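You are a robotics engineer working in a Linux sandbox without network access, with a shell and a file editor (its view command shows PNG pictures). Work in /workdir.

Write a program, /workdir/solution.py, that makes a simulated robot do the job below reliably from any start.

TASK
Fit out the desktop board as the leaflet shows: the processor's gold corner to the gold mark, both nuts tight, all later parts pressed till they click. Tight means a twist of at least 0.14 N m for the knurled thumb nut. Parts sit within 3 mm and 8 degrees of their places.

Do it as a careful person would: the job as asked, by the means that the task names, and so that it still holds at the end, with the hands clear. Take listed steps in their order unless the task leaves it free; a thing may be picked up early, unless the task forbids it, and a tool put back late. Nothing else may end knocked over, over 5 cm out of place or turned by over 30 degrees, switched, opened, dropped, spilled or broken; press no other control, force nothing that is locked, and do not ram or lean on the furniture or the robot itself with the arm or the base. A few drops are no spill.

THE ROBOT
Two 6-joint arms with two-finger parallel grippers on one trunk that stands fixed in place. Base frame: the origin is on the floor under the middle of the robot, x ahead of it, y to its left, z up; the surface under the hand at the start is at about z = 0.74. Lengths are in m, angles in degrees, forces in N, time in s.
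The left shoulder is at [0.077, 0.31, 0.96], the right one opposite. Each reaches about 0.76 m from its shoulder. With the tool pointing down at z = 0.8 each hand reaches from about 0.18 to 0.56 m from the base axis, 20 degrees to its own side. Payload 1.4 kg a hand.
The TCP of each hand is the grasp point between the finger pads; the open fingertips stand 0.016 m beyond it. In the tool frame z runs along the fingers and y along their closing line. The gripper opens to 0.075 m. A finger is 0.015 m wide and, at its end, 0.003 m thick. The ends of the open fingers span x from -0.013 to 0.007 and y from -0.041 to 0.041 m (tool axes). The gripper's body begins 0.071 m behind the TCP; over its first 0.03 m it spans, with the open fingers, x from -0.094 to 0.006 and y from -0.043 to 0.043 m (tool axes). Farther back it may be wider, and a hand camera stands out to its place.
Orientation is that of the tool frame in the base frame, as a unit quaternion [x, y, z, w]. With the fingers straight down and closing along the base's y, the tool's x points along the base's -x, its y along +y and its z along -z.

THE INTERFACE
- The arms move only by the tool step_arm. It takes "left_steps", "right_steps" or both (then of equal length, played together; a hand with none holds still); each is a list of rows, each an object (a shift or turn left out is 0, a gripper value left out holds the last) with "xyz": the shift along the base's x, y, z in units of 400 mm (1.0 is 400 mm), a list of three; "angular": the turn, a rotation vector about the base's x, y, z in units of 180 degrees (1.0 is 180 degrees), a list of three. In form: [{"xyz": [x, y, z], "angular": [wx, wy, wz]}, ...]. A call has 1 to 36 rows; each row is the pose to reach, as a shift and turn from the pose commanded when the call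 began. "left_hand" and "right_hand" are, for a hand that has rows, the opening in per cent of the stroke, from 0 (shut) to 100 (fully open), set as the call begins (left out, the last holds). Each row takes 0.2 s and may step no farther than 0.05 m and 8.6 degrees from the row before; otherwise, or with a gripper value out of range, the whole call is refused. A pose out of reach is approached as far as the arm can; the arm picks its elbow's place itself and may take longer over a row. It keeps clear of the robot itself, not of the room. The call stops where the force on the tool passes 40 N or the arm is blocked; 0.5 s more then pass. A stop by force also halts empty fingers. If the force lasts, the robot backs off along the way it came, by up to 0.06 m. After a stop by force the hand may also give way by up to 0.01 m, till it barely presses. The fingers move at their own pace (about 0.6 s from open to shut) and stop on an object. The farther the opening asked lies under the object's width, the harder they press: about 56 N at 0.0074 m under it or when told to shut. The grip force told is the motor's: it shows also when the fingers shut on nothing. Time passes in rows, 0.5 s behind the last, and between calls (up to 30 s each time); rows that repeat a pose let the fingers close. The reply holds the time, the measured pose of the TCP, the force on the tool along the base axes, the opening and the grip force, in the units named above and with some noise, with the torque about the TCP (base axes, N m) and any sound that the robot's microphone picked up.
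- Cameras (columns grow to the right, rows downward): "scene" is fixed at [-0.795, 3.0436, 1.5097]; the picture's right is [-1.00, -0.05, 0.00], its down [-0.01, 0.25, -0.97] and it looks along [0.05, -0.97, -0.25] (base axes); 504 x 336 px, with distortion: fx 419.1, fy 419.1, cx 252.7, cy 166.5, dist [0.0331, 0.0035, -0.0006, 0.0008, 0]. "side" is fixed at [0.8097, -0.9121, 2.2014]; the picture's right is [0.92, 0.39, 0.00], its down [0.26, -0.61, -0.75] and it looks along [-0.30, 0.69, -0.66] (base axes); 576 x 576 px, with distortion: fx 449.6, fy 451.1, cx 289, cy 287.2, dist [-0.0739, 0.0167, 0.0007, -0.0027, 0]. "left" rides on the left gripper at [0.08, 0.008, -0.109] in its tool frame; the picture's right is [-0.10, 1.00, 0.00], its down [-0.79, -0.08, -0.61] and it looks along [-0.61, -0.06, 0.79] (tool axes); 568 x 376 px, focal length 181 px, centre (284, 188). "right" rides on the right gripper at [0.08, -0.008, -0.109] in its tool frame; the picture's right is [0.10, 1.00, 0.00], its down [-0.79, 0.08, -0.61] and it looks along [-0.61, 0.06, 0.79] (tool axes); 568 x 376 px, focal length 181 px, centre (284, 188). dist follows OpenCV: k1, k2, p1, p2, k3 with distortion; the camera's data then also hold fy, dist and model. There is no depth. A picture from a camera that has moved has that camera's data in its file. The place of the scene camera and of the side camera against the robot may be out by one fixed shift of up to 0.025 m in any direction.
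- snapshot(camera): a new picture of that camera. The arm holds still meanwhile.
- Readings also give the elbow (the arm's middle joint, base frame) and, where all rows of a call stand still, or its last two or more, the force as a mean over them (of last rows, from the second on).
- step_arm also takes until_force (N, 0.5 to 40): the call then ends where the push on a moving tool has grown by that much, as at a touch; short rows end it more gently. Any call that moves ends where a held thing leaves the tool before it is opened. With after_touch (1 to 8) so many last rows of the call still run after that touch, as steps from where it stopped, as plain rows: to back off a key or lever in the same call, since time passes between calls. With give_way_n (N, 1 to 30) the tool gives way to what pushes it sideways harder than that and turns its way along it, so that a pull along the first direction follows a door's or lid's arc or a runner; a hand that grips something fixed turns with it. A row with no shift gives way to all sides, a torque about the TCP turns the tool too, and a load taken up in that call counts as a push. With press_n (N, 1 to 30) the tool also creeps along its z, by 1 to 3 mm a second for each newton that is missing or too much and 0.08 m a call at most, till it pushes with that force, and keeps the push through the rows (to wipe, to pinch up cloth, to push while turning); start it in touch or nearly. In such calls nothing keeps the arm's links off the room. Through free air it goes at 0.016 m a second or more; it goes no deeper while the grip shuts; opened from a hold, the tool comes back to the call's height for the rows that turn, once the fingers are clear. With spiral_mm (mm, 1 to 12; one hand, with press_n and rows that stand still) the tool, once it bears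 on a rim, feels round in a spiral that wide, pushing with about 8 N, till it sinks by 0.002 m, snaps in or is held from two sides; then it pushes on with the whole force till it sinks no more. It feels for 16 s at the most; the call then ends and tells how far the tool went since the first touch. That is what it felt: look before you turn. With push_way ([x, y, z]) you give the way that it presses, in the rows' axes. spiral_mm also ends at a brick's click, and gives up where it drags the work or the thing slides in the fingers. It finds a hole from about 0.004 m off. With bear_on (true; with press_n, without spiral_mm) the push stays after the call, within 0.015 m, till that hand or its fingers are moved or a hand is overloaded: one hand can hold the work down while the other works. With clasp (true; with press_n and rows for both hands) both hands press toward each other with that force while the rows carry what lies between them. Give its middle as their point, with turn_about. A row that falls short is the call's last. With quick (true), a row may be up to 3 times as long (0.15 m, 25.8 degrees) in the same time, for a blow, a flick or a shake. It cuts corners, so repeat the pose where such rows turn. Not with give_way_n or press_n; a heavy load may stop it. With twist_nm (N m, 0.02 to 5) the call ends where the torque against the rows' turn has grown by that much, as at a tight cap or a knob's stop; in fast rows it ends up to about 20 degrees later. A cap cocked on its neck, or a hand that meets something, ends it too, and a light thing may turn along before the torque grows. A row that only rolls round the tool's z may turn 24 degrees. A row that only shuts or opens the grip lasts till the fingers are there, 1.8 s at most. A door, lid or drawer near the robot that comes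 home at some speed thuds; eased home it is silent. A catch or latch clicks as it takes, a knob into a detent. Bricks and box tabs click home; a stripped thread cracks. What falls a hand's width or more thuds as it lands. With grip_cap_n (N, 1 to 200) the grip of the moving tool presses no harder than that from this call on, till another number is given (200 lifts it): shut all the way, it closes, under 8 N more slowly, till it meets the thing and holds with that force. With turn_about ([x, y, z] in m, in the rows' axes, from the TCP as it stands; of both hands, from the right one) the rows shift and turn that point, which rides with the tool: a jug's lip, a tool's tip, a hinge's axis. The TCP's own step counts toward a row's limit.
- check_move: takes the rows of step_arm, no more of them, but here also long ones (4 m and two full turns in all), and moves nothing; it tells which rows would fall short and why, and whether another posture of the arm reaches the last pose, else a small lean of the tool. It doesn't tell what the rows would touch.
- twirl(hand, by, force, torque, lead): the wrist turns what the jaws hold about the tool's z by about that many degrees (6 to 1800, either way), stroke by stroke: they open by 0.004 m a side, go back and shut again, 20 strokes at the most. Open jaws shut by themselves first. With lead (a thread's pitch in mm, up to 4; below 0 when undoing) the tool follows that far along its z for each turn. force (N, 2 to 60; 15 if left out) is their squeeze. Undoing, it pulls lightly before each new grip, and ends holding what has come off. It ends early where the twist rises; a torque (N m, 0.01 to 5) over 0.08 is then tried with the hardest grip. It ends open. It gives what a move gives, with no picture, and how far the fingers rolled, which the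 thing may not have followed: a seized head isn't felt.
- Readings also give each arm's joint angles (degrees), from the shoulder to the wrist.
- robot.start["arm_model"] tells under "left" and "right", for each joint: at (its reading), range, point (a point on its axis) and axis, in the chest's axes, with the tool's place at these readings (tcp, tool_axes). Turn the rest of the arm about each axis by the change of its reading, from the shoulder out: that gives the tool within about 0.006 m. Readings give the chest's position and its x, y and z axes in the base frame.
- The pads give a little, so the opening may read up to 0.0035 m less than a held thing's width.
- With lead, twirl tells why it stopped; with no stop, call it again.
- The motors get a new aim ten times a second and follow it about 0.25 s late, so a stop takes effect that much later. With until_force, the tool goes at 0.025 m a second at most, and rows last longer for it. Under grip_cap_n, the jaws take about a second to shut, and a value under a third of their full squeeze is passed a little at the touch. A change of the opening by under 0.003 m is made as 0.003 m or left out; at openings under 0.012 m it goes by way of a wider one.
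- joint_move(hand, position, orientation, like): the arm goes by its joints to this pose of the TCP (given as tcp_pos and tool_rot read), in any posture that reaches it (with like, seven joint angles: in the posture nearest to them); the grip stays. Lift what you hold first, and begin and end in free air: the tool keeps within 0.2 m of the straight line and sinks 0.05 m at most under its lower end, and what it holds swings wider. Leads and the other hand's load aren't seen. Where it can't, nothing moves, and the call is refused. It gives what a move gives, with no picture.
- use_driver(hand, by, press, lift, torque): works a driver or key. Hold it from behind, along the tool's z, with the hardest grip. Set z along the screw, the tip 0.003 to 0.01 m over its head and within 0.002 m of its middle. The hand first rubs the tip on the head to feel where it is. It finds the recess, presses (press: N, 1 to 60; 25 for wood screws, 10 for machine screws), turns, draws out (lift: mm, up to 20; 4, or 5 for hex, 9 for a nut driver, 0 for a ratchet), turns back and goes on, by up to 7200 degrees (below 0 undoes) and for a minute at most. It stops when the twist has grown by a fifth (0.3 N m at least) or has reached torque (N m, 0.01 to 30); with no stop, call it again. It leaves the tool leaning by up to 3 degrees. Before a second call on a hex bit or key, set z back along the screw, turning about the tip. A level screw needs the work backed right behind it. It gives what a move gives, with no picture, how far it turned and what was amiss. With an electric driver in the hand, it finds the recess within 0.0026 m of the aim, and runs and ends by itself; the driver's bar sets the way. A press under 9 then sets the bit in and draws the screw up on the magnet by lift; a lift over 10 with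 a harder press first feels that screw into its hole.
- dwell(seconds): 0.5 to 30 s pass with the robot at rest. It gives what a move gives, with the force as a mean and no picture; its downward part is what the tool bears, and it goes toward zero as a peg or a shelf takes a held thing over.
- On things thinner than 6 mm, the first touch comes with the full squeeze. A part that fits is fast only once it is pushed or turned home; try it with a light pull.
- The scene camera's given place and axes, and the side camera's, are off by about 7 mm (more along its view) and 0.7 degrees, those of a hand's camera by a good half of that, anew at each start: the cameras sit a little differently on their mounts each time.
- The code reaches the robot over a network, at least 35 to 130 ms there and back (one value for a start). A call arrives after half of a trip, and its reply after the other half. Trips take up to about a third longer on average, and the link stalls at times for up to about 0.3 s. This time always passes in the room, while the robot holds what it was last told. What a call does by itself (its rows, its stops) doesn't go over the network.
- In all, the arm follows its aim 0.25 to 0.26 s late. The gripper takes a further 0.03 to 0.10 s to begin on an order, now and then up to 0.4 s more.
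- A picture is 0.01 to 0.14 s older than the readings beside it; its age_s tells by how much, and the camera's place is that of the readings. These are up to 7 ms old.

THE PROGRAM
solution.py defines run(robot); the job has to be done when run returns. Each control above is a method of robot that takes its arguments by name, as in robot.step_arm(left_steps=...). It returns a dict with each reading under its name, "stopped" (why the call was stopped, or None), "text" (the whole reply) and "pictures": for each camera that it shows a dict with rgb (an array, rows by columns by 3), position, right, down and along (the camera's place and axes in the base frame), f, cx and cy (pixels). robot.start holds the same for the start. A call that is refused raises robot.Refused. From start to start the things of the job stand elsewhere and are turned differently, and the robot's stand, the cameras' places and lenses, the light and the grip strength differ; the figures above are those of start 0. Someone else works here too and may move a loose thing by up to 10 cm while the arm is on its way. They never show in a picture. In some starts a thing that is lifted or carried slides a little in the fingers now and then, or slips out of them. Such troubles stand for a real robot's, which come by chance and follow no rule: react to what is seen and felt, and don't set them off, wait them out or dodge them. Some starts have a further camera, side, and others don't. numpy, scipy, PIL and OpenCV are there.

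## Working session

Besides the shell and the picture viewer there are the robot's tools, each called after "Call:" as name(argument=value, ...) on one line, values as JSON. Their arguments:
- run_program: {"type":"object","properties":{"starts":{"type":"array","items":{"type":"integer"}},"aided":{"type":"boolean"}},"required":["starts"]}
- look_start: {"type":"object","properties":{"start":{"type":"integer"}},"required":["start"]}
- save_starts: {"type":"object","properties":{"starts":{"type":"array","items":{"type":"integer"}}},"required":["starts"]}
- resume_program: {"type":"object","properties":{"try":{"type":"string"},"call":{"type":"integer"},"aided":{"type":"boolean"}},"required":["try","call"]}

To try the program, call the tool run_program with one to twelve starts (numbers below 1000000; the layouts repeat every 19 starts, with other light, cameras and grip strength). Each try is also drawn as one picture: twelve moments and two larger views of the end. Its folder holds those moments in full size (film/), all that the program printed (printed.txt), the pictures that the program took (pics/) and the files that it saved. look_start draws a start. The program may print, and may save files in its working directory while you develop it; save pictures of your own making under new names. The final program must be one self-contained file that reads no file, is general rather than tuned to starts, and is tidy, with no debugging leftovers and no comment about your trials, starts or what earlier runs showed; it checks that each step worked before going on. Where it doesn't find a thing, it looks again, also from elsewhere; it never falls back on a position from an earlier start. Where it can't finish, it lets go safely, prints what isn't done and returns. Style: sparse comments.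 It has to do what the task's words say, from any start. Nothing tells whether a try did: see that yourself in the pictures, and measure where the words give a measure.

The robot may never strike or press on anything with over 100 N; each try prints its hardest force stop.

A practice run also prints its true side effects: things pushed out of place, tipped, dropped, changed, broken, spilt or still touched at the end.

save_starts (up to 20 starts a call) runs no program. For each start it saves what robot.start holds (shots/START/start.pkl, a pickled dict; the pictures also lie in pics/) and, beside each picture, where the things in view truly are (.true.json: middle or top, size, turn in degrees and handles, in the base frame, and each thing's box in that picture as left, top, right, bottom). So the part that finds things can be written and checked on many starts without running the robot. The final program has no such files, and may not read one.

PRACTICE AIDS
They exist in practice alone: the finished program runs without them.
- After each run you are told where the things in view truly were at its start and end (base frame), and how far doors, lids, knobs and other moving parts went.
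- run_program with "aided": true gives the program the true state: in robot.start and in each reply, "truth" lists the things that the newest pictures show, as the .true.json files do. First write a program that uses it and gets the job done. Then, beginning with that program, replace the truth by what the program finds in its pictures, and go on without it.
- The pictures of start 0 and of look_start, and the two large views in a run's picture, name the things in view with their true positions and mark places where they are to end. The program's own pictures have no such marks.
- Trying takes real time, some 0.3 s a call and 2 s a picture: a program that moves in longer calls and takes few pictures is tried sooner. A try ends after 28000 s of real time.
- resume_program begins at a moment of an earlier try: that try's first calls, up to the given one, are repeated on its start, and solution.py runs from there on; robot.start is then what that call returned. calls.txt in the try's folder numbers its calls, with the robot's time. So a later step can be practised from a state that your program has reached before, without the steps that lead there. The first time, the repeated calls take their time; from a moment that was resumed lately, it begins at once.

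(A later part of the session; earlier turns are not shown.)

```bash
cd /workdir && cat src/d_track.py src/e_calib.py src/f_arm.py src/z_dev.py x1.py
```

```text
# ---------------------------------------------------------------- fitting a model to pictures

class View:
    """One picture of a hand camera with the state of its arm."""

    def __init__(self, side, rgb, q, lag, opening):
        self.side, self.pixels, self.q, self.lag, self.opening = side, rgb, q, lag, opening
        self.camera = self.tool = None
        self.gain = np.ones(3, np.float32)
        self.blocked = np.zeros((HEIGHT, WIDTH), np.uint8)

    def crop(self, frame):
        return self.pixels[frame[1]:frame[3], frame[0]:frame[2]].astype(np.float32) / self.gain


def sample(image, points):
    flat = points.reshape(len(points), -1, 2).astype(np.float32)
    values = cv2.remap(image, flat[..., 0], flat[..., 1], cv2.INTER_LINEAR, borderMode=cv2.BORDER_REPLICATE)
    return values.reshape(points.shape[:-1] + image.shape[2:])


def surroundings(real, cover, scale=1.0):
    """The picture with the covered pixels filled in from around them."""
    known = cv2.erode((cover < 0.01).astype(np.float32), np.ones((2 * int(scale + 1) + 1,) * 2))
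    total, weight = 1e-6 * real.mean((0, 1)), 1e-6
    for sigma, share in ((2.5 * scale, 1), (8 * scale, 0.02)):
        total = total + share * blur(real * known[..., None], sigma)
        weight = weight + share * blur(known, sigma)[..., None]
    return total / weight


def tint(colours, face, zoom, behind, real, usable):
    """Draws the face colours toward those in the picture."""
    rows = face.ravel()
    fine = lambda image: cv2.resize(image, face.shape[::-1], interpolation=cv2.INTER_NEAREST)
    area = np.bincount(rows, fine(usable.astype(np.float32)).ravel(), len(colours))[:, None] / zoom ** 2
    fitted = colours.copy()
    for _ in range(3):
        miss = (real - blur(shrink(fitted[face], zoom) + behind, 0.6)) * usable[..., None]
        sums = np.stack([np.bincount(rows, fine(miss[..., c].copy()).ravel(), len(colours)) for c in range(3)], 1)
        fitted[1:] += ((1.3 * sums / zoom ** 2 + 1.5 * (colours - fitted)) / (area + 3))[1:]
    return fitted


class Edges:
    """Points on the visible edges of a model, each with its likeliest offsets in the picture."""

    STEP, HALF = 0.5, 6

    def __init__(self, view, model, T, others, reach, scale=1.0, adapt=False, most=500):
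        self.camera, self.count = view.camera, 0
        frame = window(view.camera, apply(T, model.corners), reach + 6 * scale)
        if min(frame[2] - frame[0], frame[3] - frame[1]) < 8:
            return
        zoom = 3 if (frame[2] - frame[0]) * (frame[3] - frame[1]) < 16000 else 2
        colours, face, near, owner = render([(model, T)] + others, view.camera, frame, zoom)
        real, cover = view.crop(frame), shrink(owner >= 0, zoom)
        behind = (1 - cover)[..., None] * surroundings(real, cover, scale)
        if adapt:
            colours = tint(colours, face, zoom, behind, real, view.blocked[frame[1]:frame[3], frame[0]:frame[2]] == 0)
        expected = blur(shrink(colours[face], zoom) + behind, 0.8 * scale)
        real = blur(real, 0.8 * np.sqrt(scale ** 2 - 0.6))
        kernel = np.ones((2 * zoom + 1,) * 2)
        own, rest = [cv2.dilate(near * mask, kernel)[zoom // 2::zoom, zoom // 2::zoom] for mask in (owner == 0, owner > 0)]
        usable = (own > 0) & (rest < own * 1.002) & (view.blocked[frame[1]:frame[3], frame[0]:frame[2]] == 0)
        usable[:3], usable[-3:], usable[:, :3], usable[:, -3:] = False, False, False, False
        at, normals = self.strongest(expected, usable, scale, most)
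        self.count = len(at)
        if self.count:
            self.pixels, self.normals, self.scale = at + frame[:2], normals, scale
            depth = 1 / own[at[:, 1].astype(int), at[:, 0].astype(int)]
            self.points = apply(inv(T), view.camera[:3, 3] + rays(view.camera, self.pixels) * depth[:, None])
            self.match(expected, real, at, reach)

    @staticmethod
    def strongest(image, usable, scale, most):
        gx, gy = [cv2.Scharr(image, cv2.CV_32F, *d) / 32 for d in ((1, 0), (0, 1))]
        xx, yy, xy = (gx * gx).sum(2), (gy * gy).sum(2), (gx * gy).sum(2)
        strength = np.sqrt(xx + yy) * scale / np.sqrt(image.mean(2) + 20)
        v, u = np.nonzero(usable & (strength > 0.55))
        at = np.c_[u, v].astype(float)
        if not len(at):
            return at, at
        angle = 0.5 * np.arctan2(2 * xy[v, u], xx[v, u] - yy[v, u])
        normals = np.c_[np.cos(angle), np.sin(angle)]
        keep = np.flatnonzero((strength[v, u] >= sample(strength, at + normals)) &
                              (strength[v, u] >= sample(strength, at - normals)))
        keep = np.random.default_rng(0).permutation(keep)[:most]
        return at[keep], normals[keep]

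    def match(self, expected, real, at, reach):
        step = self.STEP * self.scale
        n = int(np.ceil(reach / step)) + 1
        along = self.normals[:, ::-1] * (1, -1) * self.scale

        def profiles(image, half):
            line = at[:, None] + self.normals[:, None] * (np.arange(-half, half + 1) * step)[:, None]
            return sum(sample(image, line + k * along[:, None]) for k in (-1, 0, 1)) / 3

        weights = np.exp(-0.5 * (np.arange(-self.HALF, self.HALF + 1) / 3.2) ** 2).astype(np.float32)
        weights /= weights.sum()
        want = profiles(expected, self.HALF).transpose(0, 2, 1)
        seen = np.lib.stride_tricks.sliding_window_view(profiles(real, self.HALF + n), len(weights), 1)
        want, seen = want - (want @ weights)[..., None], seen - (seen @ weights)[..., None]
        power = ((want ** 2) @ weights).sum(1)[:, None]
        score = np.einsum('nck,nsck->ns', want * weights, seen) / np.sqrt(
            power * (((seen ** 2) @ weights).sum(2) + 0.06 * power + 6))
        left, middle, right = score[:, :-2], score[:, 1:-1], score[:, 2:]
        peaks = np.where((middle >= left) & (middle > right), middle, 0)
        offsets = (np.arange(1 - n, n) + 0.5 * (right - left) / np.maximum(2 * middle - left - right, 1e-6)) * step
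        best = np.argsort(-peaks, 1)[:, :3]
        self.offsets = np.take_along_axis(offsets, best, 1)
        self.quality = np.clip((np.take_along_axis(peaks, best, 1) - 0.4) / 0.5, 0, 1) ** 2

    def linearise(self, T):
        """Present offsets of the points, and their change with a step of the model."""
        world = apply(T, self.points)
        local = (world - self.camera[:3, 3]) @ self.camera[:3, :3]
        ray = local[:, :2] / local[:, 2:]
        slope = np.c_[self.normals, -(self.normals * ray).sum(1)] * FOCAL / local[:, 2:] @ self.camera[:3, :3].T
        offsets = ((ray * FOCAL + CENTRE - self.pixels) * self.normals).sum(1)
        return offsets, np.c_[slope, np.cross(world - T[:3, 3], slope)]


class Fit:
    """The pose that best fits the edges, its covariance, and the share of edges that agree."""

    def __init__(self, model, prior, covariance, views, others=(), rounds=(1, 1), start=None, most=500):
        self.T, self.covariance = (prior if start is None else start), covariance
        self.information, self.share, self.count = np.zeros((6, 6)), 0.0, 0
        precision = np.linalg.inv(covariance)
        for k, scale in enumerate(rounds):
            reach = scale * (6 if k == 0 or scale > 1 else 3)
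            sets = [Edges(v, model, self.T, list(others(v) if callable(others) else others), reach, scale,
                          scale == 1 and (k > 0 or len(rounds) == 1), most) for v in views]
            sets = [e for e in sets if e.count]
            if not sets:
                return
            self.solve(sets, prior, precision, scale, reach / 2)

    def solve(self, sets, prior, precision, scale, width):
        offsets, quality = np.vstack([e.offsets for e in sets]), np.vstack([e.quality for e in sets])
        for sigma in np.r_[np.geomspace(width, 0.45 * scale, 6), [0.45 * scale] * 2]:
            now, J = [np.concatenate(a) for a in zip(*[e.linearise(self.T) for e in sets])]
            error = offsets - now[:, None]
            likely = quality * np.exp(-0.5 * (error / sigma) ** 2)
            likely /= likely.sum(1, keepdims=True) + 0.15
            weight = likely.sum(1)
            noise = (2.2 * sigma) ** 2
            self.information = (J.T * weight) @ J / noise
            self.covariance = np.linalg.inv(self.information + precision)
            pull = J.T @ (likely * error).sum(1) / noise + precision @ difference(prior, self.T)
            self.T = moved(self.T, self.covariance @ pull)
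        self.share, self.count = weight.mean() * 1.15, weight.sum()


# ---------------------------------------------------------------- calibration of the arms

def carry(offset):
    """Maps a step about one point to the same motion about a point offset from it."""
    A = np.broadcast_to(np.eye(6), offset.shape[:-1] + (6, 6)).copy()
    A[..., :3, 3:] = np.cross(offset[..., None, :], np.eye(3))
    return A


class Calibration:
    """Joint errors, camera mounts and the board's pose, fitted to all sightings so far.

    A joint's error is an offset plus terms in its load, its backlash and its angle."""

    JOINT_SD = DEG * np.array([[2.5] * 6, [0.01, 0.15, 0.4, 0.8, 0.5, 0.5], [0.1] * 6, [0.3] * 6, [0.15] * 6]).ravel()
    MOUNT_SD = np.r_[0.005, 0.005, 0.009, np.full(3, 0.6 * DEG)]
    BOARD_SD = np.r_[0.1, 0.1, 0.003, 0.3 * DEG, 0.3 * DEG, 8 * DEG]
    JITTER = DEG * np.array([0.06, 0.04, 0.04, 0.06, 0.06, 0.06])
    SIZE = len(JOINT_SD) + 6

    def __init__(self, mounts):
        self.nominal = dict(mounts, board=pose(p=(0.55, -0.05, BOARD_Z)))
        self.precision = np.diag(np.r_[np.tile(np.r_[self.JOINT_SD, self.MOUNT_SD], 2), self.BOARD_SD] ** -2)
        self.x = np.zeros(len(self.precision))
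        self.covariance = np.linalg.inv(self.precision)
        self.sightings = {side: [] for side in SIDE}
        self.fingers = {side: [] for side in SIDE}

    def columns(self, side):
        start = self.SIZE * (side == 'right')
        return slice(start, start + self.SIZE - 6), slice(start + self.SIZE - 6, start + self.SIZE)

    @staticmethod
    def terms(side, q, lag):
        swing = q - (0, 0.7, 0, 0.3, 0, 0)
        return np.hstack([np.diag(t) for t in (np.ones(6), weight_torque(side, q), lag, np.sin(swing), 1 - np.cos(swing))])

    @property
    def board(self):
        return moved(self.nominal['board'], self.x[-6:])

    def mount(self, side):
        return self.nominal[side] @ moved(np.eye(4), self.x[self.columns(side)[1]])

    def true_angles(self, side, q, lag=np.zeros(6)):
        return q + self.terms(side, q, lag) @ self.x[self.columns(side)[0]]

    def read_angles(self, side, q, lag=np.zeros(6)):
        read = q
        for _ in range(3):
            read = read + q - self.true_angles(side, read, lag)
        return read

    def camera_model(self, side, q, terms):
        """Cameras, and how the board's apparent pose depends on the unknowns and on the joints."""
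        joints, mount = self.columns(side)
        tools, origins, axes = chain(side, q + terms @ self.x[joints])
        cameras, centre = tools @ self.mount(side), self.board[:3, 3]
        by_joint = np.concatenate([np.cross(axes, centre - origins), axes], 2).transpose(0, 2, 1)
        axes = np.zeros((len(q), 6, 6))
        axes[:, :3, :3] = axes[:, 3:, 3:] = cameras[:, :3, :3]
        J = np.zeros((len(q), 6, len(self.x)))
        J[..., joints], J[..., mount] = by_joint @ terms, carry(centre - cameras[:, :3, 3]) @ axes
        J[..., -6:] = -np.eye(6)
        return cameras, J, (by_joint * self.JITTER ** 2) @ by_joint.transpose(0, 2, 1)

    def predict(self, view):
        """Places the view's camera, and tells how uncertain the board's pose is in it."""
        terms = self.terms(view.side, view.q, view.lag)
        cameras, J, jitter = self.camera_model(view.side, view.q[None], terms[None])
        view.camera, view.tool = cameras[0], cameras[0] @ inv(self.mount(view.side))
        return J[0] @ self.covariance @ J[0].T + jitter[0] + spread(0.2, 0.02)

    def add_board(self, view, fit):
        noise = np.linalg.inv(fit.information + np.linalg.inv(spread(30, 20))) + spread(0.15, 0.03)
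        self.sightings[view.side].append((view.q, self.terms(view.side, view.q, view.lag), inv(view.camera) @ fit.T, noise))

    def add_fingers(self, side, seen, information):
        self.fingers[side].append((seen, information))

    def solve(self, rounds=2):
        for _ in range(rounds):
            H, g = self.precision.copy(), self.precision @ self.x
            for side in SIDE:
                if self.sightings[side]:
                    q, terms, seen, noise = [np.array(a) for a in zip(*self.sightings[side])]
                    cameras, J, jitter = self.camera_model(side, q, terms)
                    boards, board = cameras @ seen, self.board
                    r = np.c_[boards[:, :3, 3] - board[:3, 3], rotvec(boards[:, :3, :3] @ board[:3, :3].T)]
                    W = np.linalg.inv(noise + jitter)
                    if len(r) > 5:
                        W /= 1 + np.einsum('ni,nij,nj->n', r, W, r)[:, None, None] / 20
                    H += np.einsum('nia,nib->ab', J, W @ J)
                    g += np.einsum('nia,nij,nj->a', J, W, r)
                mount, columns = self.mount(side), self.columns(side)[1]
                J = carry(-mount[:3, 3]) @ np.kron(np.eye(2), mount[:3, :3])
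                for seen, W in self.fingers[side]:
                    H[columns, columns] += J.T @ W @ J
                    g[columns] += J.T @ W @ difference(mount @ seen, np.eye(4))
            self.covariance = np.linalg.inv(H)
            self.x = self.x - self.covariance @ g


def ground_map(view, z, corner, size, pitch):
    """The picture as seen from above on the level z, with x along the rows and y down the columns."""
    x, y = np.meshgrid(*[c + np.arange(n) * pitch for c, n in zip(corner, size)])
    points = np.stack([x, y, np.full_like(x, z)], -1)
    pixels = project(view.camera, points)
    seen = ((points - view.camera[:3, 3]) @ view.camera[:3, 2] > 0.01) & (pixels > 0).all(-1)
    seen &= (pixels < (WIDTH - 1, HEIGHT - 1)).all(-1) & (sample(view.blocked, pixels) == 0)
    return sample(view.crop((0, 0, WIDTH, HEIGHT)), pixels), seen


def search_board(view):
    """Rough poses of the board in a picture, the likeliest first."""
    pitch, corner, half = 0.003, np.array([0.25, -0.42]), 50
    image, seen = ground_map(view, BOARD_Z, corner, (210, 250), pitch)
    image[~seen] = np.median(image[seen], 0)
    found = []
    for yaw, size in itertools.product(np.arange(-15, 16, 5) * DEG, (0.9, 1.0, 1.1)):
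        above = pose(np.diag([1., -1, -1]), (0, 0, pitch * FOCAL / size))
        frame = (WIDTH // 2 - half, HEIGHT // 2 - half, WIDTH // 2 + half, HEIGHT // 2 + half)
        colours, face, _, _ = render([(BOARD, pose(rz(yaw)))], above, frame)
        colours[0] = MAT
        score = cv2.matchTemplate(blur(image, 1.2), blur(shrink(colours[face], 2)[::-1], 1.2), cv2.TM_CCOEFF_NORMED)
        _, best, _, at = cv2.minMaxLoc(score)
        centre, eye = np.r_[corner + (np.add(at, half) - 0.5) * pitch, BOARD_Z], view.camera[:3, 3]
        found.append((best, pose(rz(yaw), eye + (centre - eye) / size)))
    return [T for _, T in sorted(found, key=lambda f: -f[0])]


# ---------------------------------------------------------------- driving the arms

def read_pose(reply, side):
    return pose(Rotation.from_quat(reply[side + '_tool_rot']).as_matrix(), reply[side + '_tcp_pos'])


def nominal_mount(side):
    s = SIDE[side]
    axes = [[-0.0976 * s, -0.78687, -0.60936], [0.99523, -0.0769 * s, -0.0601 * s], [0.00043 * s, -0.61231, 0.79062]]
    return pose(Rotation.from_matrix(axes).as_matrix(), (0.08, 0.008 * s, -0.109))


def read_angles(reply, side):
    """The joint readings, sharpened by the finer reading of the tool's position."""
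    a, s = np.array(reply[side + '_joint angles']) * DEG, SIDE[side]
    q = np.array([-s * a[0], a[1], a[3] - np.pi / 2, a[4], s * (a[5] - np.pi / 2), -s * a[6]])
    J = jacobian(side, q)[:3]
    return q + J.T @ np.linalg.solve(J @ J.T + 0.01 * np.eye(3), reply[side + '_tcp_pos'] - fk(side, q)[:3, 3])


class Arm:
    """One arm in the terms of its own readings: what it was told, and where it has got to."""

    BACKLASH = 0.15 * DEG

    def __init__(self, robot, side):
        self.robot, self.side = robot, side
        self.q = self.aim = read_angles(robot.start, side)
        self.lag = np.zeros(6)
        self.take(robot.start)

    def take(self, reply):
        q = read_angles(reply, self.side)
        change = q - self.q
        self.lag = np.where(abs(change) > 0.5 * DEG, np.clip((self.aim - q) / (0.3 * DEG), -1, 1),
                            np.clip(self.lag + change / self.BACKLASH, -1, 1))
        self.q, self.reply = q, reply
        self.opening, self.force = reply[self.side + '_grip_width'], np.array(reply[self.side + '_ft_force'])

    def ramp(self, start, goal, pace=1.0):
        """Joint angles from start to goal in steps that one row allows."""
        ends = fk(self.side, np.linspace(start, goal, 9))
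        length = norm(np.diff(ends[:, :3, 3], axis=0)).max() / 0.042
        angle = norm(rotvec(ends[1:, :3, :3] @ ends[:-1, :3, :3].transpose(0, 2, 1))).max() / (7.5 * DEG)
        rows = max(1, int(np.ceil(8 * max(length, angle, abs(goal - start).max() / (8 * 9 * DEG)) / pace)))
        return list(np.linspace(start, goal, rows + 1)[1:])

    def play(self, path, opening=None, **options):
        for first in range(0, len(path), 36):
            part = np.array(path[first:first + 36])
            base = fk(self.side, self.aim)
            steps = [difference(T, base) for T in fk(self.side, part)]
            call = {self.side + '_steps': [{'xyz': list(s[:3] / 0.4), 'angular': list(s[3:] / np.pi)} for s in steps]}
            if opening is not None:
                call[self.side + '_hand'] = float(np.clip(opening / 0.075 * 100, 0, 100))
            reply = self.robot.step_arm(**call, **options)
            self.aim = part[-1]
            self.take(reply)
        return reply

    def picture(self):
        shot = self.robot.snapshot(camera=self.side)['pictures'][self.side]
        return View(self.side, shot['rgb'], self.q, self.lag, self.opening)


import pickle, time, os
np.set_printoptions(precision=2, suppress=True, linewidth=170)
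LOG = []
class Spy:
    def __init__(s, robot, n=0): s._r, s.start, s.Refused, s.n = robot, robot.start, robot.Refused, n
    def __getattr__(s, name):
        def call(**kw):
            s.n += 1
            r = getattr(s._r, name)(**kw)
            LOG.append((s.n, name, {k: v for k, v in kw.items() if 'steps' not in k}, {k: v for k, v in r.items() if k != 'pictures'}))
            return r
        return call
    def __reduce__(s): return (int, (s.n,))
def extra(r):
    return ' | '.join(l for l in r['text'].split('\n') if not re.match(r'(t:|chest|(left|right)[_ ](tcp_pos|tool_rot|ft_|grip_w|finger_f|joint|elbow|mean))', l))
def plain(o): return {k: v for k, v in o.__dict__.items()}
GM=np.zeros((376,568),np.uint8);cv2.fillPoly(GM,[np.array([[222,158],[346,158],[438,255],[410,375],[160,375],[132,255]])],1)
def run(robot):
    robot=Spy(robot);arms={s:Arm(robot,s) for s in SIDE};cal=Calibration({s:nominal_mount(s) for s in SIDE});V=[];M=[]
    def go(a,q,pace=1,hold=1,**kw):
        q0=a.aim;a.play(a.ramp(a.aim,q,pace)+[q]*hold,**kw);M.append((a.side,q0,q,a.q,a.force));
        if a.reply['stopped']: print('!!',extra(a.reply))
    def look(a,add=True):
        v=a.picture();v.blocked=GM;cov=cal.predict(v);sd=np.sqrt(np.diag(cov))
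        if not cal.sightings[v.side]: f=max([Fit(BOARD,cal.board,cov,[v],rounds=(3,2,2,1,1),start=T) for T in search_board(v)[:2]],key=lambda f:f.share)
        else: f=Fit(BOARD,cal.board,cov*(4 if add else 100),[v],rounds=(2,1,1) if sd[:3].max()>.002 or not add else (1,1))
        d=difference(f.T,cal.board);print(robot.n,'d',d[:3]*1e3,d[3:]/DEG,'share %.2f n %d'%(f.share,f.count))
        V.append(dict(plain(v),blocked=None,T=f.T,info=f.information,share=f.share,aim=a.aim,add=add,force=a.force))
        if f.share>.5 and add: cal.add_board(v,f);cal.solve(3)
    try:
        L,R=arms['left'],arms['right']
        go(L,ik('left',pose(pointing(20*DEG),(.3,.42,.98)))[0])
        rng=np.random.default_rng(1)
        go(R,ik('right',pose(pointing(15*DEG,30*DEG),(.44,-.12,.95)))[0]);look(R)
        n=0
        while n<26:
            T=pose(pointing(rng.uniform(-40,100)*DEG,rng.uniform(-25,50)*DEG,rng.uniform(-130,130)*DEG),rng.uniform((.36,-.22,.84),(.62,.12,.96)))
            q,room=ik('right',T);C=T@nominal_mount('right');uv=project(C,apply(cal.board,np.array([[0,0,0],[.08,0,0],[-.08,0,0],[0,.08,0],[0,-.08,0]])))
            if room<4*DEG or C[2,3]<.87 or ((uv>10)&(uv<(558,366))).all(1).sum()<5 or sample(GM,uv).sum()>1 or abs(q-R.aim).max()>100*DEG: continue
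            if fk('right',np.linspace(R.aim,q,9))[:,2,3].min()<.835: continue
            go(R,q,opening=rng.uniform(0,.075));look(R);n+=1
        q=cal.read_angles('right',ik('right',pose(pointing(0,10*DEG),(.46,-.06,.83)))[0])
        go(R,q,opening=0)
        print('repeatability')
        for run_up,rows in((3,2),(3,4),(3,8),(5,4),(5,10),(-3,4),(-5,8)):
            for k in range(3):
                s=np.array([1,1,1,-1,1,1])*DEG*np.sign(run_up)*[.6,1,1,1,1,1];a=q-s*abs(run_up);b=a-s*rng.uniform(1,4,6);b[1]=min(b[1],q[1]+5*DEG)
                if run_up<0: a[1:3]-=8*DEG;b[1:3]-=8*DEG
                g=a+s*abs(run_up)
                R.play(R.ramp(R.aim,b)+R.ramp(b,a)+list(np.linspace(a,g,rows+1)[1:]));e=(g-R.q)/DEG
                R.play([g]*3);print(run_up,rows,e,(g-R.q)/DEG)
        for tilt in(0,40):
            print('press',tilt);top=np.array([.44 if tilt==0 else .57,-.09 if tilt==0 else -.05,.757+.016])
            top=apply(cal.board,np.array([-.048,-.015,.003+.016]) if tilt==0 else np.array([.062,.038,.002+.016]))
            Q=lambda dz:cal.read_angles('right',ik('right',pose(pointing(30*DEG,tilt*DEG),top+dz*Z))[0])
            go(R,Q(.07));go(R,Q(.02),.3);look(R)
            for dz in np.arange(10,-90,-6):
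                R.play([Q(dz*MM)]*3);r=R.reply
                print(dz,'err',(R.aim-R.q)/DEG,'pos',(fk('right',cal.true_angles('right',R.q,R.lag))[:3,3]-top)*1e3,'F',r.get('right_mean force'),r['right_ft_torque'],extra(r))
                if dz in(-8,-20,-38): look(R,False)
                if r['stopped'] or norm(R.force)>28: look(R,False);break
            go(R,Q(.07),.5)
    finally:
        pickle.dump((V,M,LOG,plain(cal)),open('log.pkl','wb'))
```

View /workdir/v/leaflet.png

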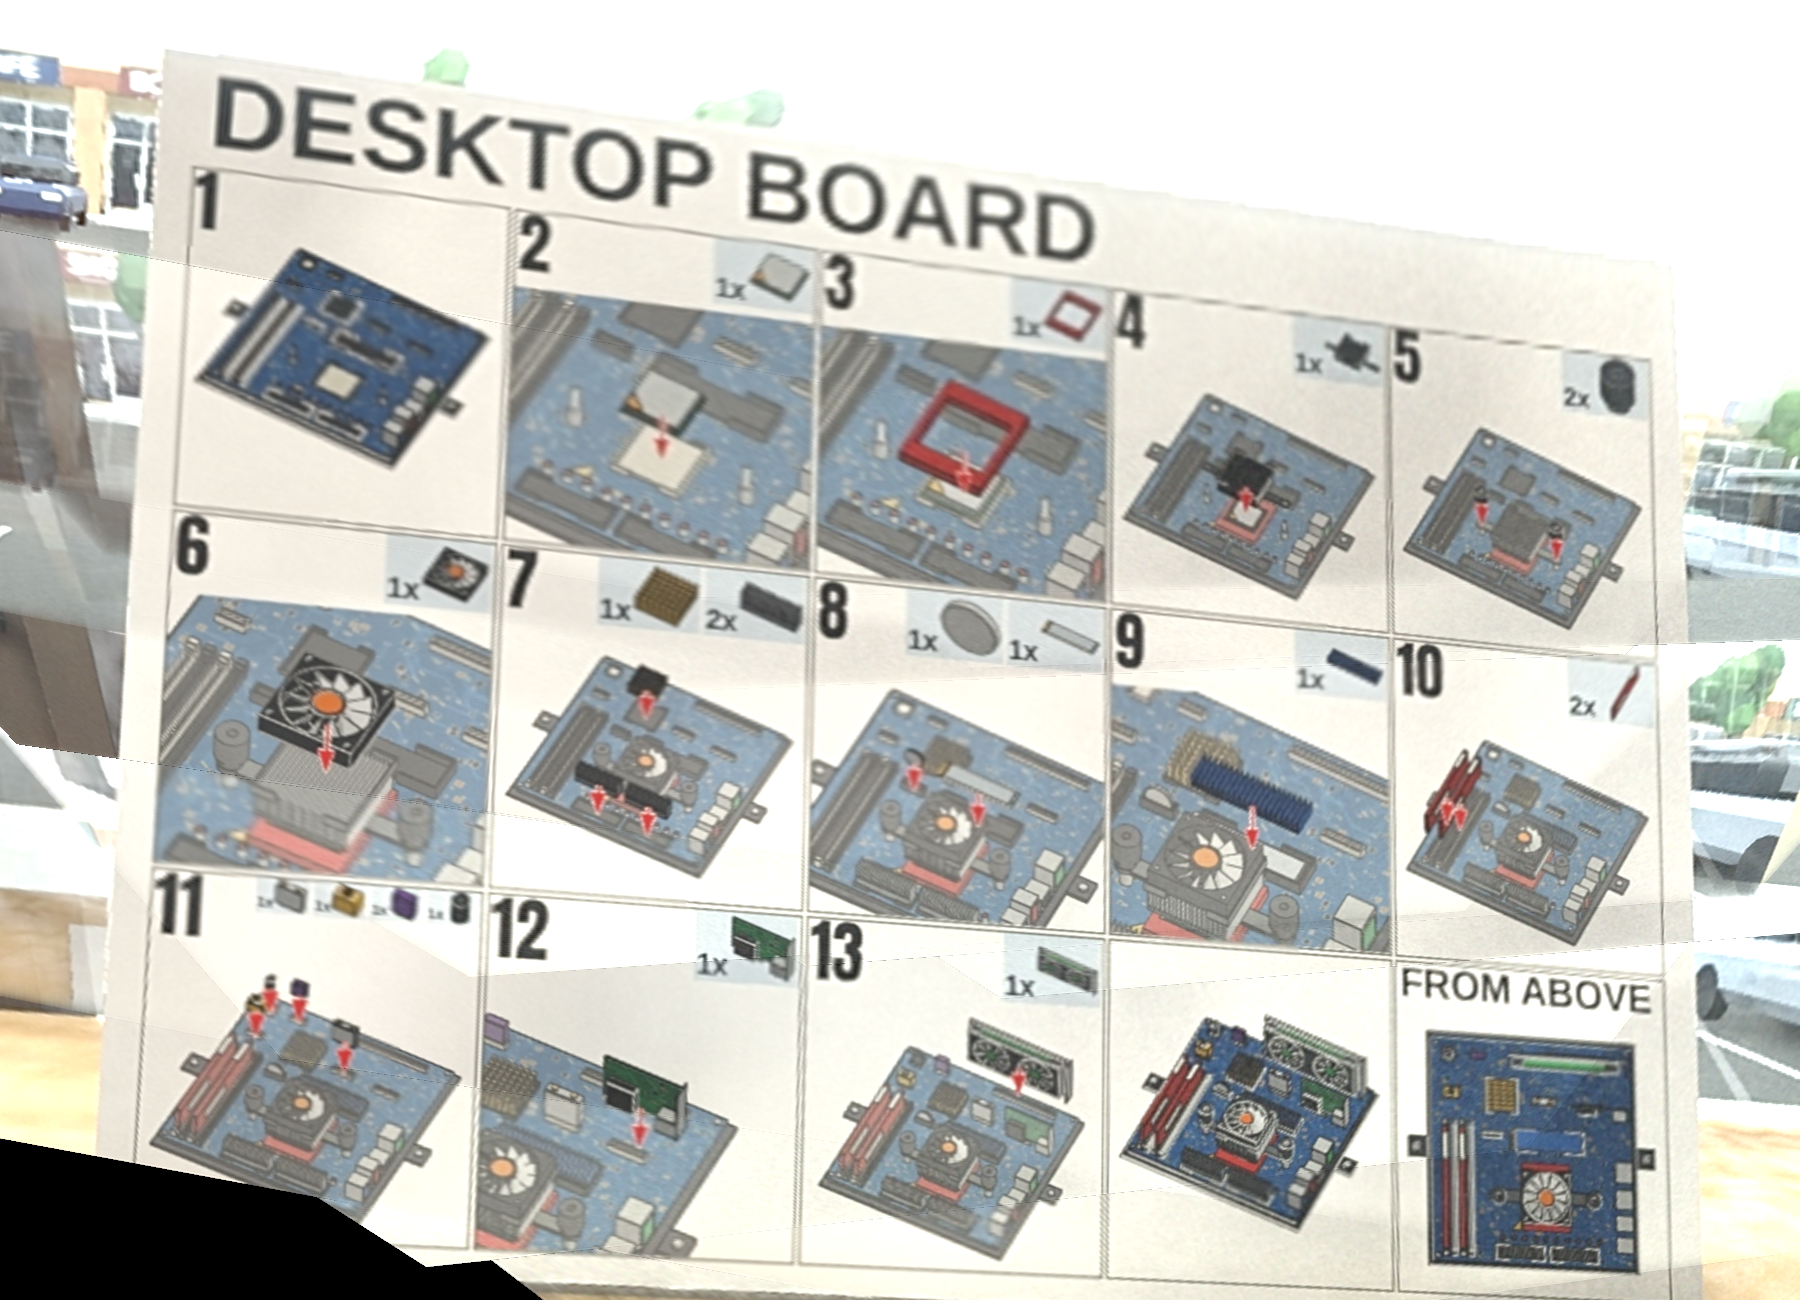

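View /workdir/v/mosaic8.png

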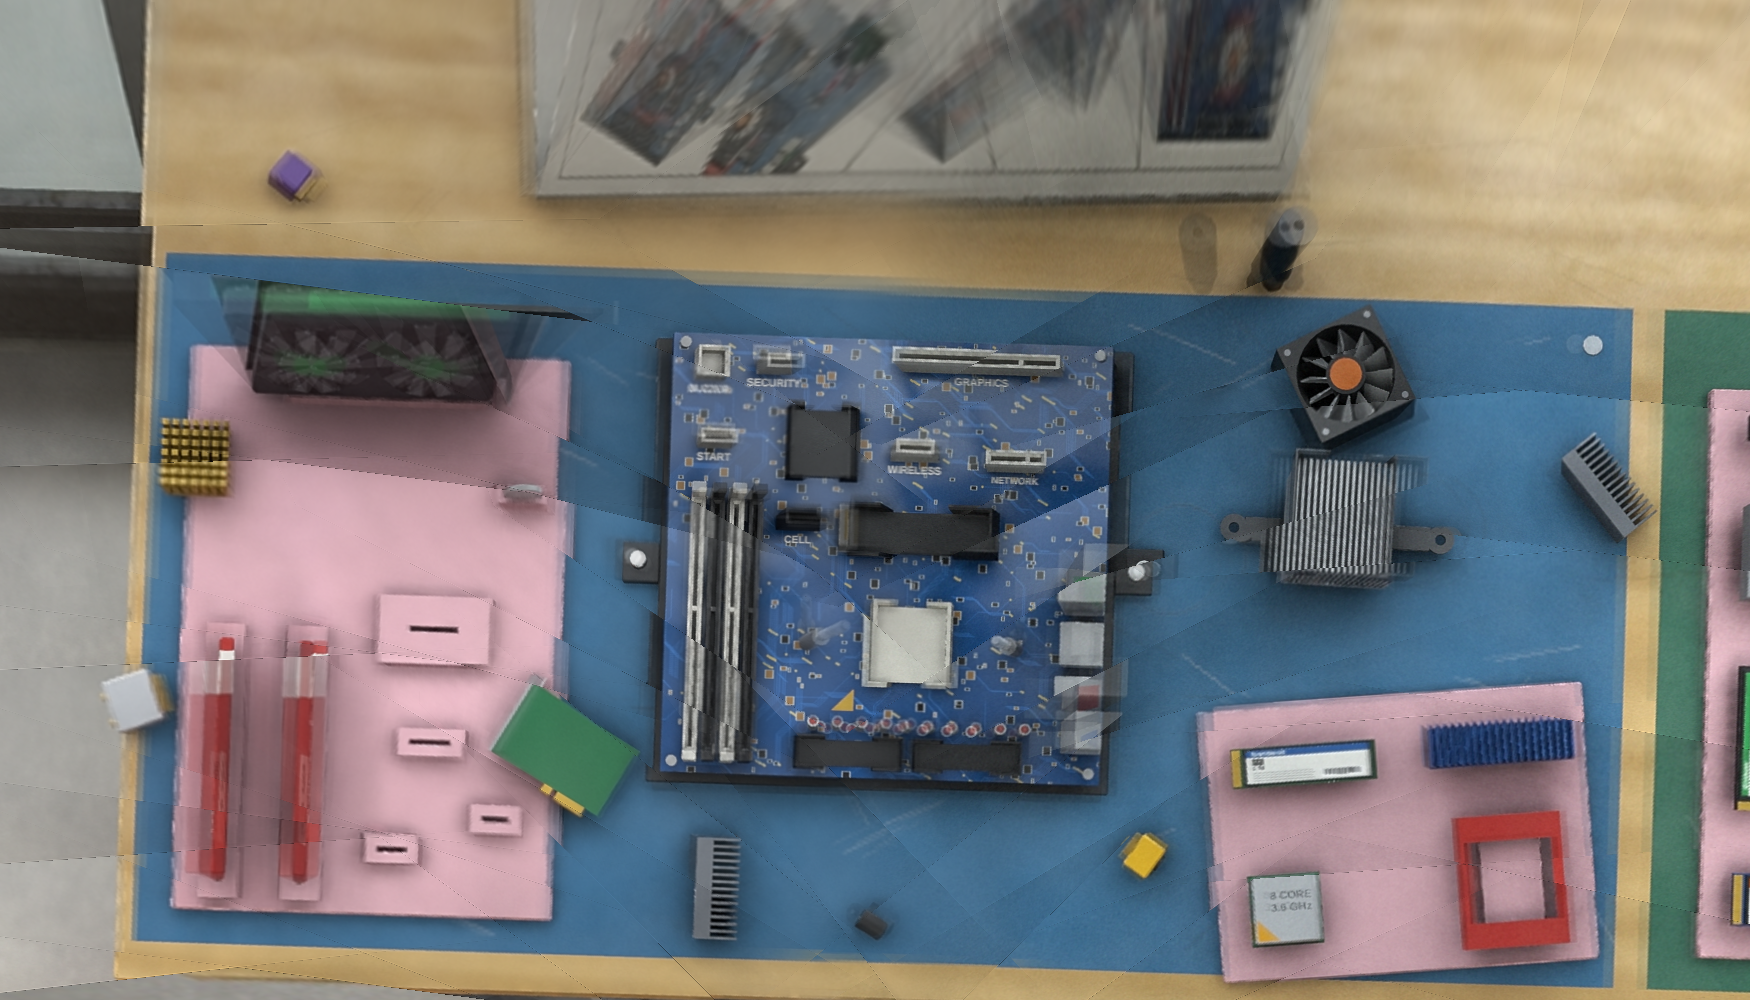

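```bash
cd /workdir && cat tools/base.py tools/mfit.py tools/efit.py && cat t17.py && ls v runs/007_start8 && cat mk.sh
```

```text
import sys,os,glob,pickle,time
os.chdir('/workdir');sys.path.insert(0,'/workdir')
for _f in sorted(glob.glob('src/[a-y]_*.py')): exec(compile(open(_f).read(),_f,'exec'))
from show import snaps,img,sheet
np.set_printoptions(precision=2,suppress=True,linewidth=170)
def gam(im,g=.6): return (255*np.clip(im/255,0,1)**g).astype(np.uint8)
def load8():
    ids,C=pickle.load(open('poses8.pkl','rb'));S=snaps('004_start8');return [img(S[i]) for i in ids],C
def outline(im,things,C,frame,k=5,g=.6,col=(255,255,0)):
    u0,v0,u1,v1=frame
    o=cv2.resize(gam(im[v0:v1,u0:u1],g),None,fx=k,fy=k,interpolation=cv2.INTER_CUBIC)
    if things:
        c,f,n,ow=render(things,C,frame,k);c=c[f]
        e=np.zeros(f.shape,bool);e[1:]|=abs(c[1:]-c[:-1]).max(2)>3;e[:,1:]|=abs(c[:,1:]-c[:,:-1]).max(2)>3
        o[e]=(o[e]*.45+np.array(col)*.55).astype(np.uint8)
    return o[::-1,::-1]
# offline photometric model fit with free face colours
exec(open('/workdir/tools/base.py').read())
from scipy.sparse import csr_matrix
GM=np.full((376,568),255,np.uint8);cv2.fillPoly(GM,[np.array([[228,158],[250,158],[250,250],[320,250],[320,158],[342,158],[428,255],[400,375],[170,375],[142,255]])],0)
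def pick(ims,Cs,pts,n,sep=10,mask=GM):
    sc=[]
    for i,c in enumerate(Cs):
        z=(pts-c[:3,3])@c[:3,2];uv=project(c,pts).astype(int)
        if z.min()<.02 or (uv<4).any() or (uv>=[564,372]).any() or (mask is not None and not mask[uv[:,1],uv[:,0]].all()): continue
        d=pts.mean(0)-c[:3,3];sc.append((z.mean()**1.5/norm(d)**.5,i,d/norm(d)))
    out=[]
    for s,i,d in sorted(sc,key=lambda a:a[0]):
        if all(d@e<np.cos(sep*DEG) for _,e in out): out.append((i,d))
    return [i for i,_ in out[:n]]
BG={}
def synth(things,C,frame,real,Zm=5,sig=.6,fresh=True):
    c,f,n,ow=render(things,C,frame,Zm);c=c[f]
    bgm=shrink(ow<0,Zm)
    if fresh:
        m=(cv2.erode(bgm,np.ones((5,5)))>.99).astype(np.float32)+1e-6
        BG[id(real)]=blur(real*m[...,None],3)/blur(m,3)[...,None]
    bg=BG[id(real)]
    # colour per (nominal shaded colour) class, by least squares
    key=(c.round()@np.array([1,256,65536.])).astype(int);u,lab=np.unique(key,return_inverse=True);lab=lab.reshape(key.shape)
    A=np.stack([blur(shrink(lab==k,Zm),sig).ravel() for k in range(len(u)) if u[k]>0],1)
    nom=np.array([[k%256,k//256%256,k//65536] for k in u if k>0],float)
    B=blur(bgm,sig)[...,None]*bg
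    y=(real-B).reshape(-1,3)
    col=nom+np.linalg.solve(A.T@A+.3*np.eye(A.shape[1]),A.T@(y-A@nom))
    return (A@col).reshape(real.shape)+B,nom,col,A.sum(0)
def mfit(build,p,views,free=None,iters=8,step=.15,prior=3,margin=4,Zm=5,verbose=True):
    # build(p)-> things ; views: (image,C,extra things)
    p=dict(p);free=free or list(p);p0=np.array([p[k] for k in free],float)
    th=build(p)
    pts=apply(th[0][1],th[0][0].corners)
    fr=[window(v[1],pts,margin) for v in views]
    real=[v[0][f[1]:f[3],f[0]:f[2]].astype(np.float32) for v,f in zip(views,fr)]
    def res(p,fresh=False):
        th=build(p)
        return np.concatenate([((synth(th+list(v[2:]),v[1],f,r,Zm,fresh=fresh)[0]-r)/np.sqrt(blur(r,2).mean(2,keepdims=True)+20)).ravel() for v,f,r in zip(views,fr,real)])
    for it in range(iters):
        r=res(p,True);sc=1.5*np.median(abs(r))*2+.1;w=1/np.sqrt(1+(r/sc/1.5)**2)
        h=step*(2 if it<2 else 1)
        J=np.stack([(res({**p,k:p[k]+h})-res({**p,k:p[k]-h}))/(2*h) for k in free],1)*w[:,None]/sc/3
        x=np.array([p[k] for k in free]);H=J.T@J+np.eye(len(free))/prior**2
        d=-np.linalg.solve(H,J.T@(r*w)/sc/3+(x-p0)/prior**2)*1.5
        d*=min(1,1.2/abs(d).max())
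        for k,a in zip(free,d): p[k]+=a
        if abs(d).max()<.02: break
    sd=np.sqrt(np.diag(np.linalg.inv(H)))
    if verbose: print(' '.join(f'{k}={p[k]:.2f}'+(f'(±{s:.1f})' if s>.15 else '') for k,s in zip(free,sd)),'| it',it,'rms %.2f'%r.std(),flush=True)
    return p,fr
def showfit(th,views,fr,n=4,size=300):
    out=[]
    for v,f in list(zip(views,fr))[:n]:
        k=max(2,int(size/max(f[2]-f[0],f[3]-f[1])))
        o=outline(v[0],th+list(v[2:]),v[1],f,k);c=np.zeros((size,size,3),np.uint8);o=o[:size,:size];c[:o.shape[0],:o.shape[1]]=o;out.append(c)
    return out+[np.zeros((size,size,3),np.uint8)]*(n-len(out))
# offline dimension fit through the edge matcher: build(p) -> solids; views with .camera ; Ts = model pose per view
def efit(build,p,views,Ts,free=None,rounds=4,others=lambda v:[],reach=4,prior=2,h=.05,most=1500,refit=None,verbose=True):
    p=dict(p);free=free or list(p);x0=np.array([p[k] for k in free],float);Ts=list(Ts)
    for rnd in range(rounds):
        m=Model(build(p));ms=[Model(build({**p,k:p[k]+h})) for k in free]
        if refit is not None: Ts=[Fit(m,T,refit,[v],others(v),rounds=(1,),most=most).T for v,T in zip(views,Ts)]
        dO=np.array([(a.offsets-m.offsets)/h for a in ms]).T;dN=np.array([(a.normals-m.normals)/h for a in ms])
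        sol=np.repeat(np.arange(len(m.solids)),np.diff(m.ends));Js,Os,Qs,Ps=[],[],[],[]
        for v,T in zip(views,Ts):
            e=Edges(v,m,T,others(v),reach if rnd<2 else 2.5,adapt=rnd>0,most=most)
            if not e.count: continue
            D=e.points@m.normals.T-m.offsets
            _,Jp=e.linearise(T);sl=Jp[:,:3]@T[:3,:3];J=np.zeros((e.count,len(free)))
            eye=apply(inv(T),v.camera[:3,3])
            for i in range(e.count):
                best=None;mx=np.maximum.reduceat(D[i],m.ends[:-1])
                for k in np.flatnonzero(mx<.0025):
                    ids=np.arange(m.ends[k],m.ends[k+1]);o=ids[np.argsort(abs(D[i,ids]))]
                    for a,b in itertools.combinations(o[:3],2):
                        c=np.cross(m.normals[a],m.normals[b])
                        if norm(c)<.2: continue
                        cost=abs(D[i,a])+abs(D[i,b])+max(mx[k],0)+.004*abs(c@sl[i])/norm(c)/norm(sl[i])
                        if best is None or cost<best[0]: best=(cost,a,b)
                if best is None: continue
                ab=list(best[1:]);J[i]=sl[i]@np.linalg.pinv(m.normals[ab])@(dO[ab]-(dN[:,ab]@e.points[i]).T)
            Js.append(J);Os.append(e.offsets);Qs.append(e.quality);Ps.append(Jp)
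        n=len(free);J=np.vstack(Js)
        if refit is not None:
            from scipy.linalg import block_diag
            J=np.c_[J,block_diag(*Ps)];P=block_diag(np.eye(n)/prior**2,*[np.linalg.inv(refit)]*len(Ps))
        else: P=np.eye(n)/prior**2
        O,Q=np.vstack(Os),np.vstack(Qs);d=np.zeros(J.shape[1]);x=np.zeros(J.shape[1]);x[:n]=np.array([p[k] for k in free])-x0
        for sg in np.geomspace(reach/2 if rnd<2 else 1,.5,8):
            er=O-(J@d)[:,None];L=Q*np.exp(-.5*(er/sg)**2);L/=L.sum(1,keepdims=True)+.15
            H=(J.T*L.sum(1))@J/(2*sg)**2+P;d+=np.linalg.solve(H,J.T@(L*er).sum(1)/(2*sg)**2-P@(x+d))
        for k,a in zip(free,d): p[k]+=a
    sd=np.sqrt(np.diag(np.linalg.inv(H)))
    if verbose: print(' '.join(f'{k}={p[k]:.2f}'+(f'(±{s:.1f})' if s>.15 else '') for k,s in zip(free,sd)),'| share %.2f'%(L.sum(1).mean()*1.15),flush=True)
    return p,Ts
exec(open('tools/mfit.py').read());exec(open('tools/efit.py').read())
ims,C=load8();B=pose(rz(-1.55*DEG),(0.5077,-0.0429,0.75035))
views=[]
for im,c in zip(ims,C):
    v=View('left',im,None,None,0);v.camera=c;v.blocked=(GM==0).astype(np.uint8)
    f=Fit(BOARD,B,spread(1,.3),[v])
    if f.count>150: views.append(v)
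f=Fit(BOARD,B,spread(1,.3),views);B=f.T;print(len(views),B[:3,3]*1e3,rotvec(B[:3,:3])/DEG)
def build(p):
    A=lambda n:(p[n+'x'],p[n+'y'])
    s=[box((p['p0'],p['p1']),(p['p2'],p['p3']),(-1.6,0),BLUE),box((p['b0'],p['b1']),(p['b2'],p['b3']),(-14,p['bz']),BLACK),box((p['e0'],p['e1']),(p['e2'],p['e3']),(-14,p['ez']),BLACK)]
    s+=[disc((p['sx'],y),p['sd'],(-9,p['sz']),WHITE) for y in(p['sy0'],p['sy1'])]
    s+=[disc((x,y),6,(0,p['cz']),SILVER) for x in(p['cx0'],p['cx1']) for y in(p['cy0'],p['cy1'])]
    s+=tray(A('so'),(p['soi'],p['soi']),3,3,p['soh'],WHITE,20)+tray(A('ch'),(36.6,36.6),1.9,1.5,4,BLACK,20)+tray(A('m2'),(22.6,p['m2l']),1.9,2,9,BLACK,34)+tray(A('bu'),(12.8,12.8),2,1,4.3,WHITE)
    s+=[box(p['kw'],(p['k0'],p['k1']),(0,p['kz']),WHITE,(p['m2x'],0))]
    for n in('l1','l2'): s+=tray(A(n),(14.6,56.6),1.8,1,p['lh'],BLACK,26)
    for n in('wi','ne','st','se','pc'): s+=slot(A(n),(p['w'],p[n+'l']),p['h'],WHITE,p['wall'])
    s+=slot(A('ce'),(8.1,24.3),8.5,BLACK,2)
    for k,c in enumerate((WHITE,BLACK,WHITE,BLACK)):
        y=p['dy']-k*p['dd'];s+=slot((p['dx'],y),(p['dl'],p['dw']),p['dh'],c,p['dwall'])+[box(5,p['dw'],(0,p['dH']),c,(p['dx']+a*(p['dl']/2+2.5),y)) for a in(1,-1)]
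    for n in('s1','s2'): s+=[disc(A(n),9,(0,p['sh']),STEEL),disc(A(n),5,(0,p['sH']),SILVER)]
    for k in range(4): s.append(box(p['il%d'%k],p['iw'],(0,p['ih%d'%k]),SILVER,(p['ix%d'%k],p['iy'])))
    for k in range(10):
        at=(p['cax'],p['cay']-p['cad']*k);s+=[disc(at,6.1,(0,p['cah']),SILVER,sides=8),disc(at,4.2,(0,p['cah']+.05),(160,70,75),2,False,8)]
    return s+[Solid([(p['t0'],p['t1']),(p['t0'],p['t2']),(p['t3'],p['t2'])],2,(0,.05),GOLD)]
p=dict(p0=-122,p1=122,p2=-122,p3=122,b0=-127,b1=127,b2=-127,b3=127,bz=-8,e0=-12,e1=12,e2=-150,e3=150,ez=-10.8,sx=0,sy0=-140,sy1=140,sd=9,sz=-7.3,cz=1.5,cx0=-116,cx1=116,cy0=-116,cy1=116,
sox=-48,soy=-15,soi=40.5,soh=5.7,chx=62,chy=37.5,m2x=14,m2y=-20,m2l=80.6,bux=104.4,buy=101.6,kw=22,k0=22.3,k1=27.2,kz=5.3,l1x=-109,l1y=18.5,l2x=-109,l2y=-47.6,lh=3.5,
wix=58,wiy=-14.2,wil=27.6,nex=54,ney=-70,nel=31.5,stx=62.5,sty=97.5,stl=19.5,sex=104.4,sey=65.4,sel=19.5,pcx=107.6,pcy=-50,pcl=90,w=7.3,h=6.2,wall=2,cex=18,cey=50,
dx=-41.5,dy=106,dd=10,dl=138,dw=7.6,dh=6,dwall=2.5,dH=10.5,s1x=-48,s1y=43,s2x=-48,s2y=-73,sh=13.8,sH=31.3,iw=22,iy=-110.7,cax=-93.3,cay=38.2,cad=13,cah=7,t0=-85,t1=29,t2=16,t3=-72)
for k,(x,l,h) in enumerate(((-16,24,27.4),(-46,22,15.3),(-72,18,29.4),(-96,18,25.4))): p.update({'ix%d'%k:x,'il%d'%k:l,'ih%d'%k:h})
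B=B@pose(p=(.0018,.0007,0))
for it in range(2):
  B=Fit(Model(build(p)),B,spread(1,.3),views).T;print(B[:3,3]*1e3,rotvec(B[:3,:3])/DEG)
  p,Ts=efit(build,p,views,[B]*len(views),rounds=3,most=900,reach=3,prior=.7,verbose=it)
m=Model(build(p));sheet([outline(v.pixels,[(m,B)],v.camera,window(v.camera,apply(B,m.corners),5),3)[:600,:900] for v in (views[13],views[-4])],2,'v/a.png')
m=Model(build(p));D=[]
for v in views:
    f=Fit(m,B,spread(1,.3),[v]);D.append(np.r_[difference(f.T,B)*[1e3,1e3,1e3,57,57,57],f.share])
print(np.mean(D,0),np.std(D,0))
runs/007_start8:
calls.txt
film
film.png
log.pkl
pics
printed.txt
solution.py

v:
006_right.png
009_right.png
020_left.png
022_left.png
024_left.png
a.png
b.png
c.png
leaflet.png
mosaic8.png
#!/bin/sh
cd /workdir; cat src/[a-z]_*.py "$@" > solution.py; python3 -m py_compile solution.py
```

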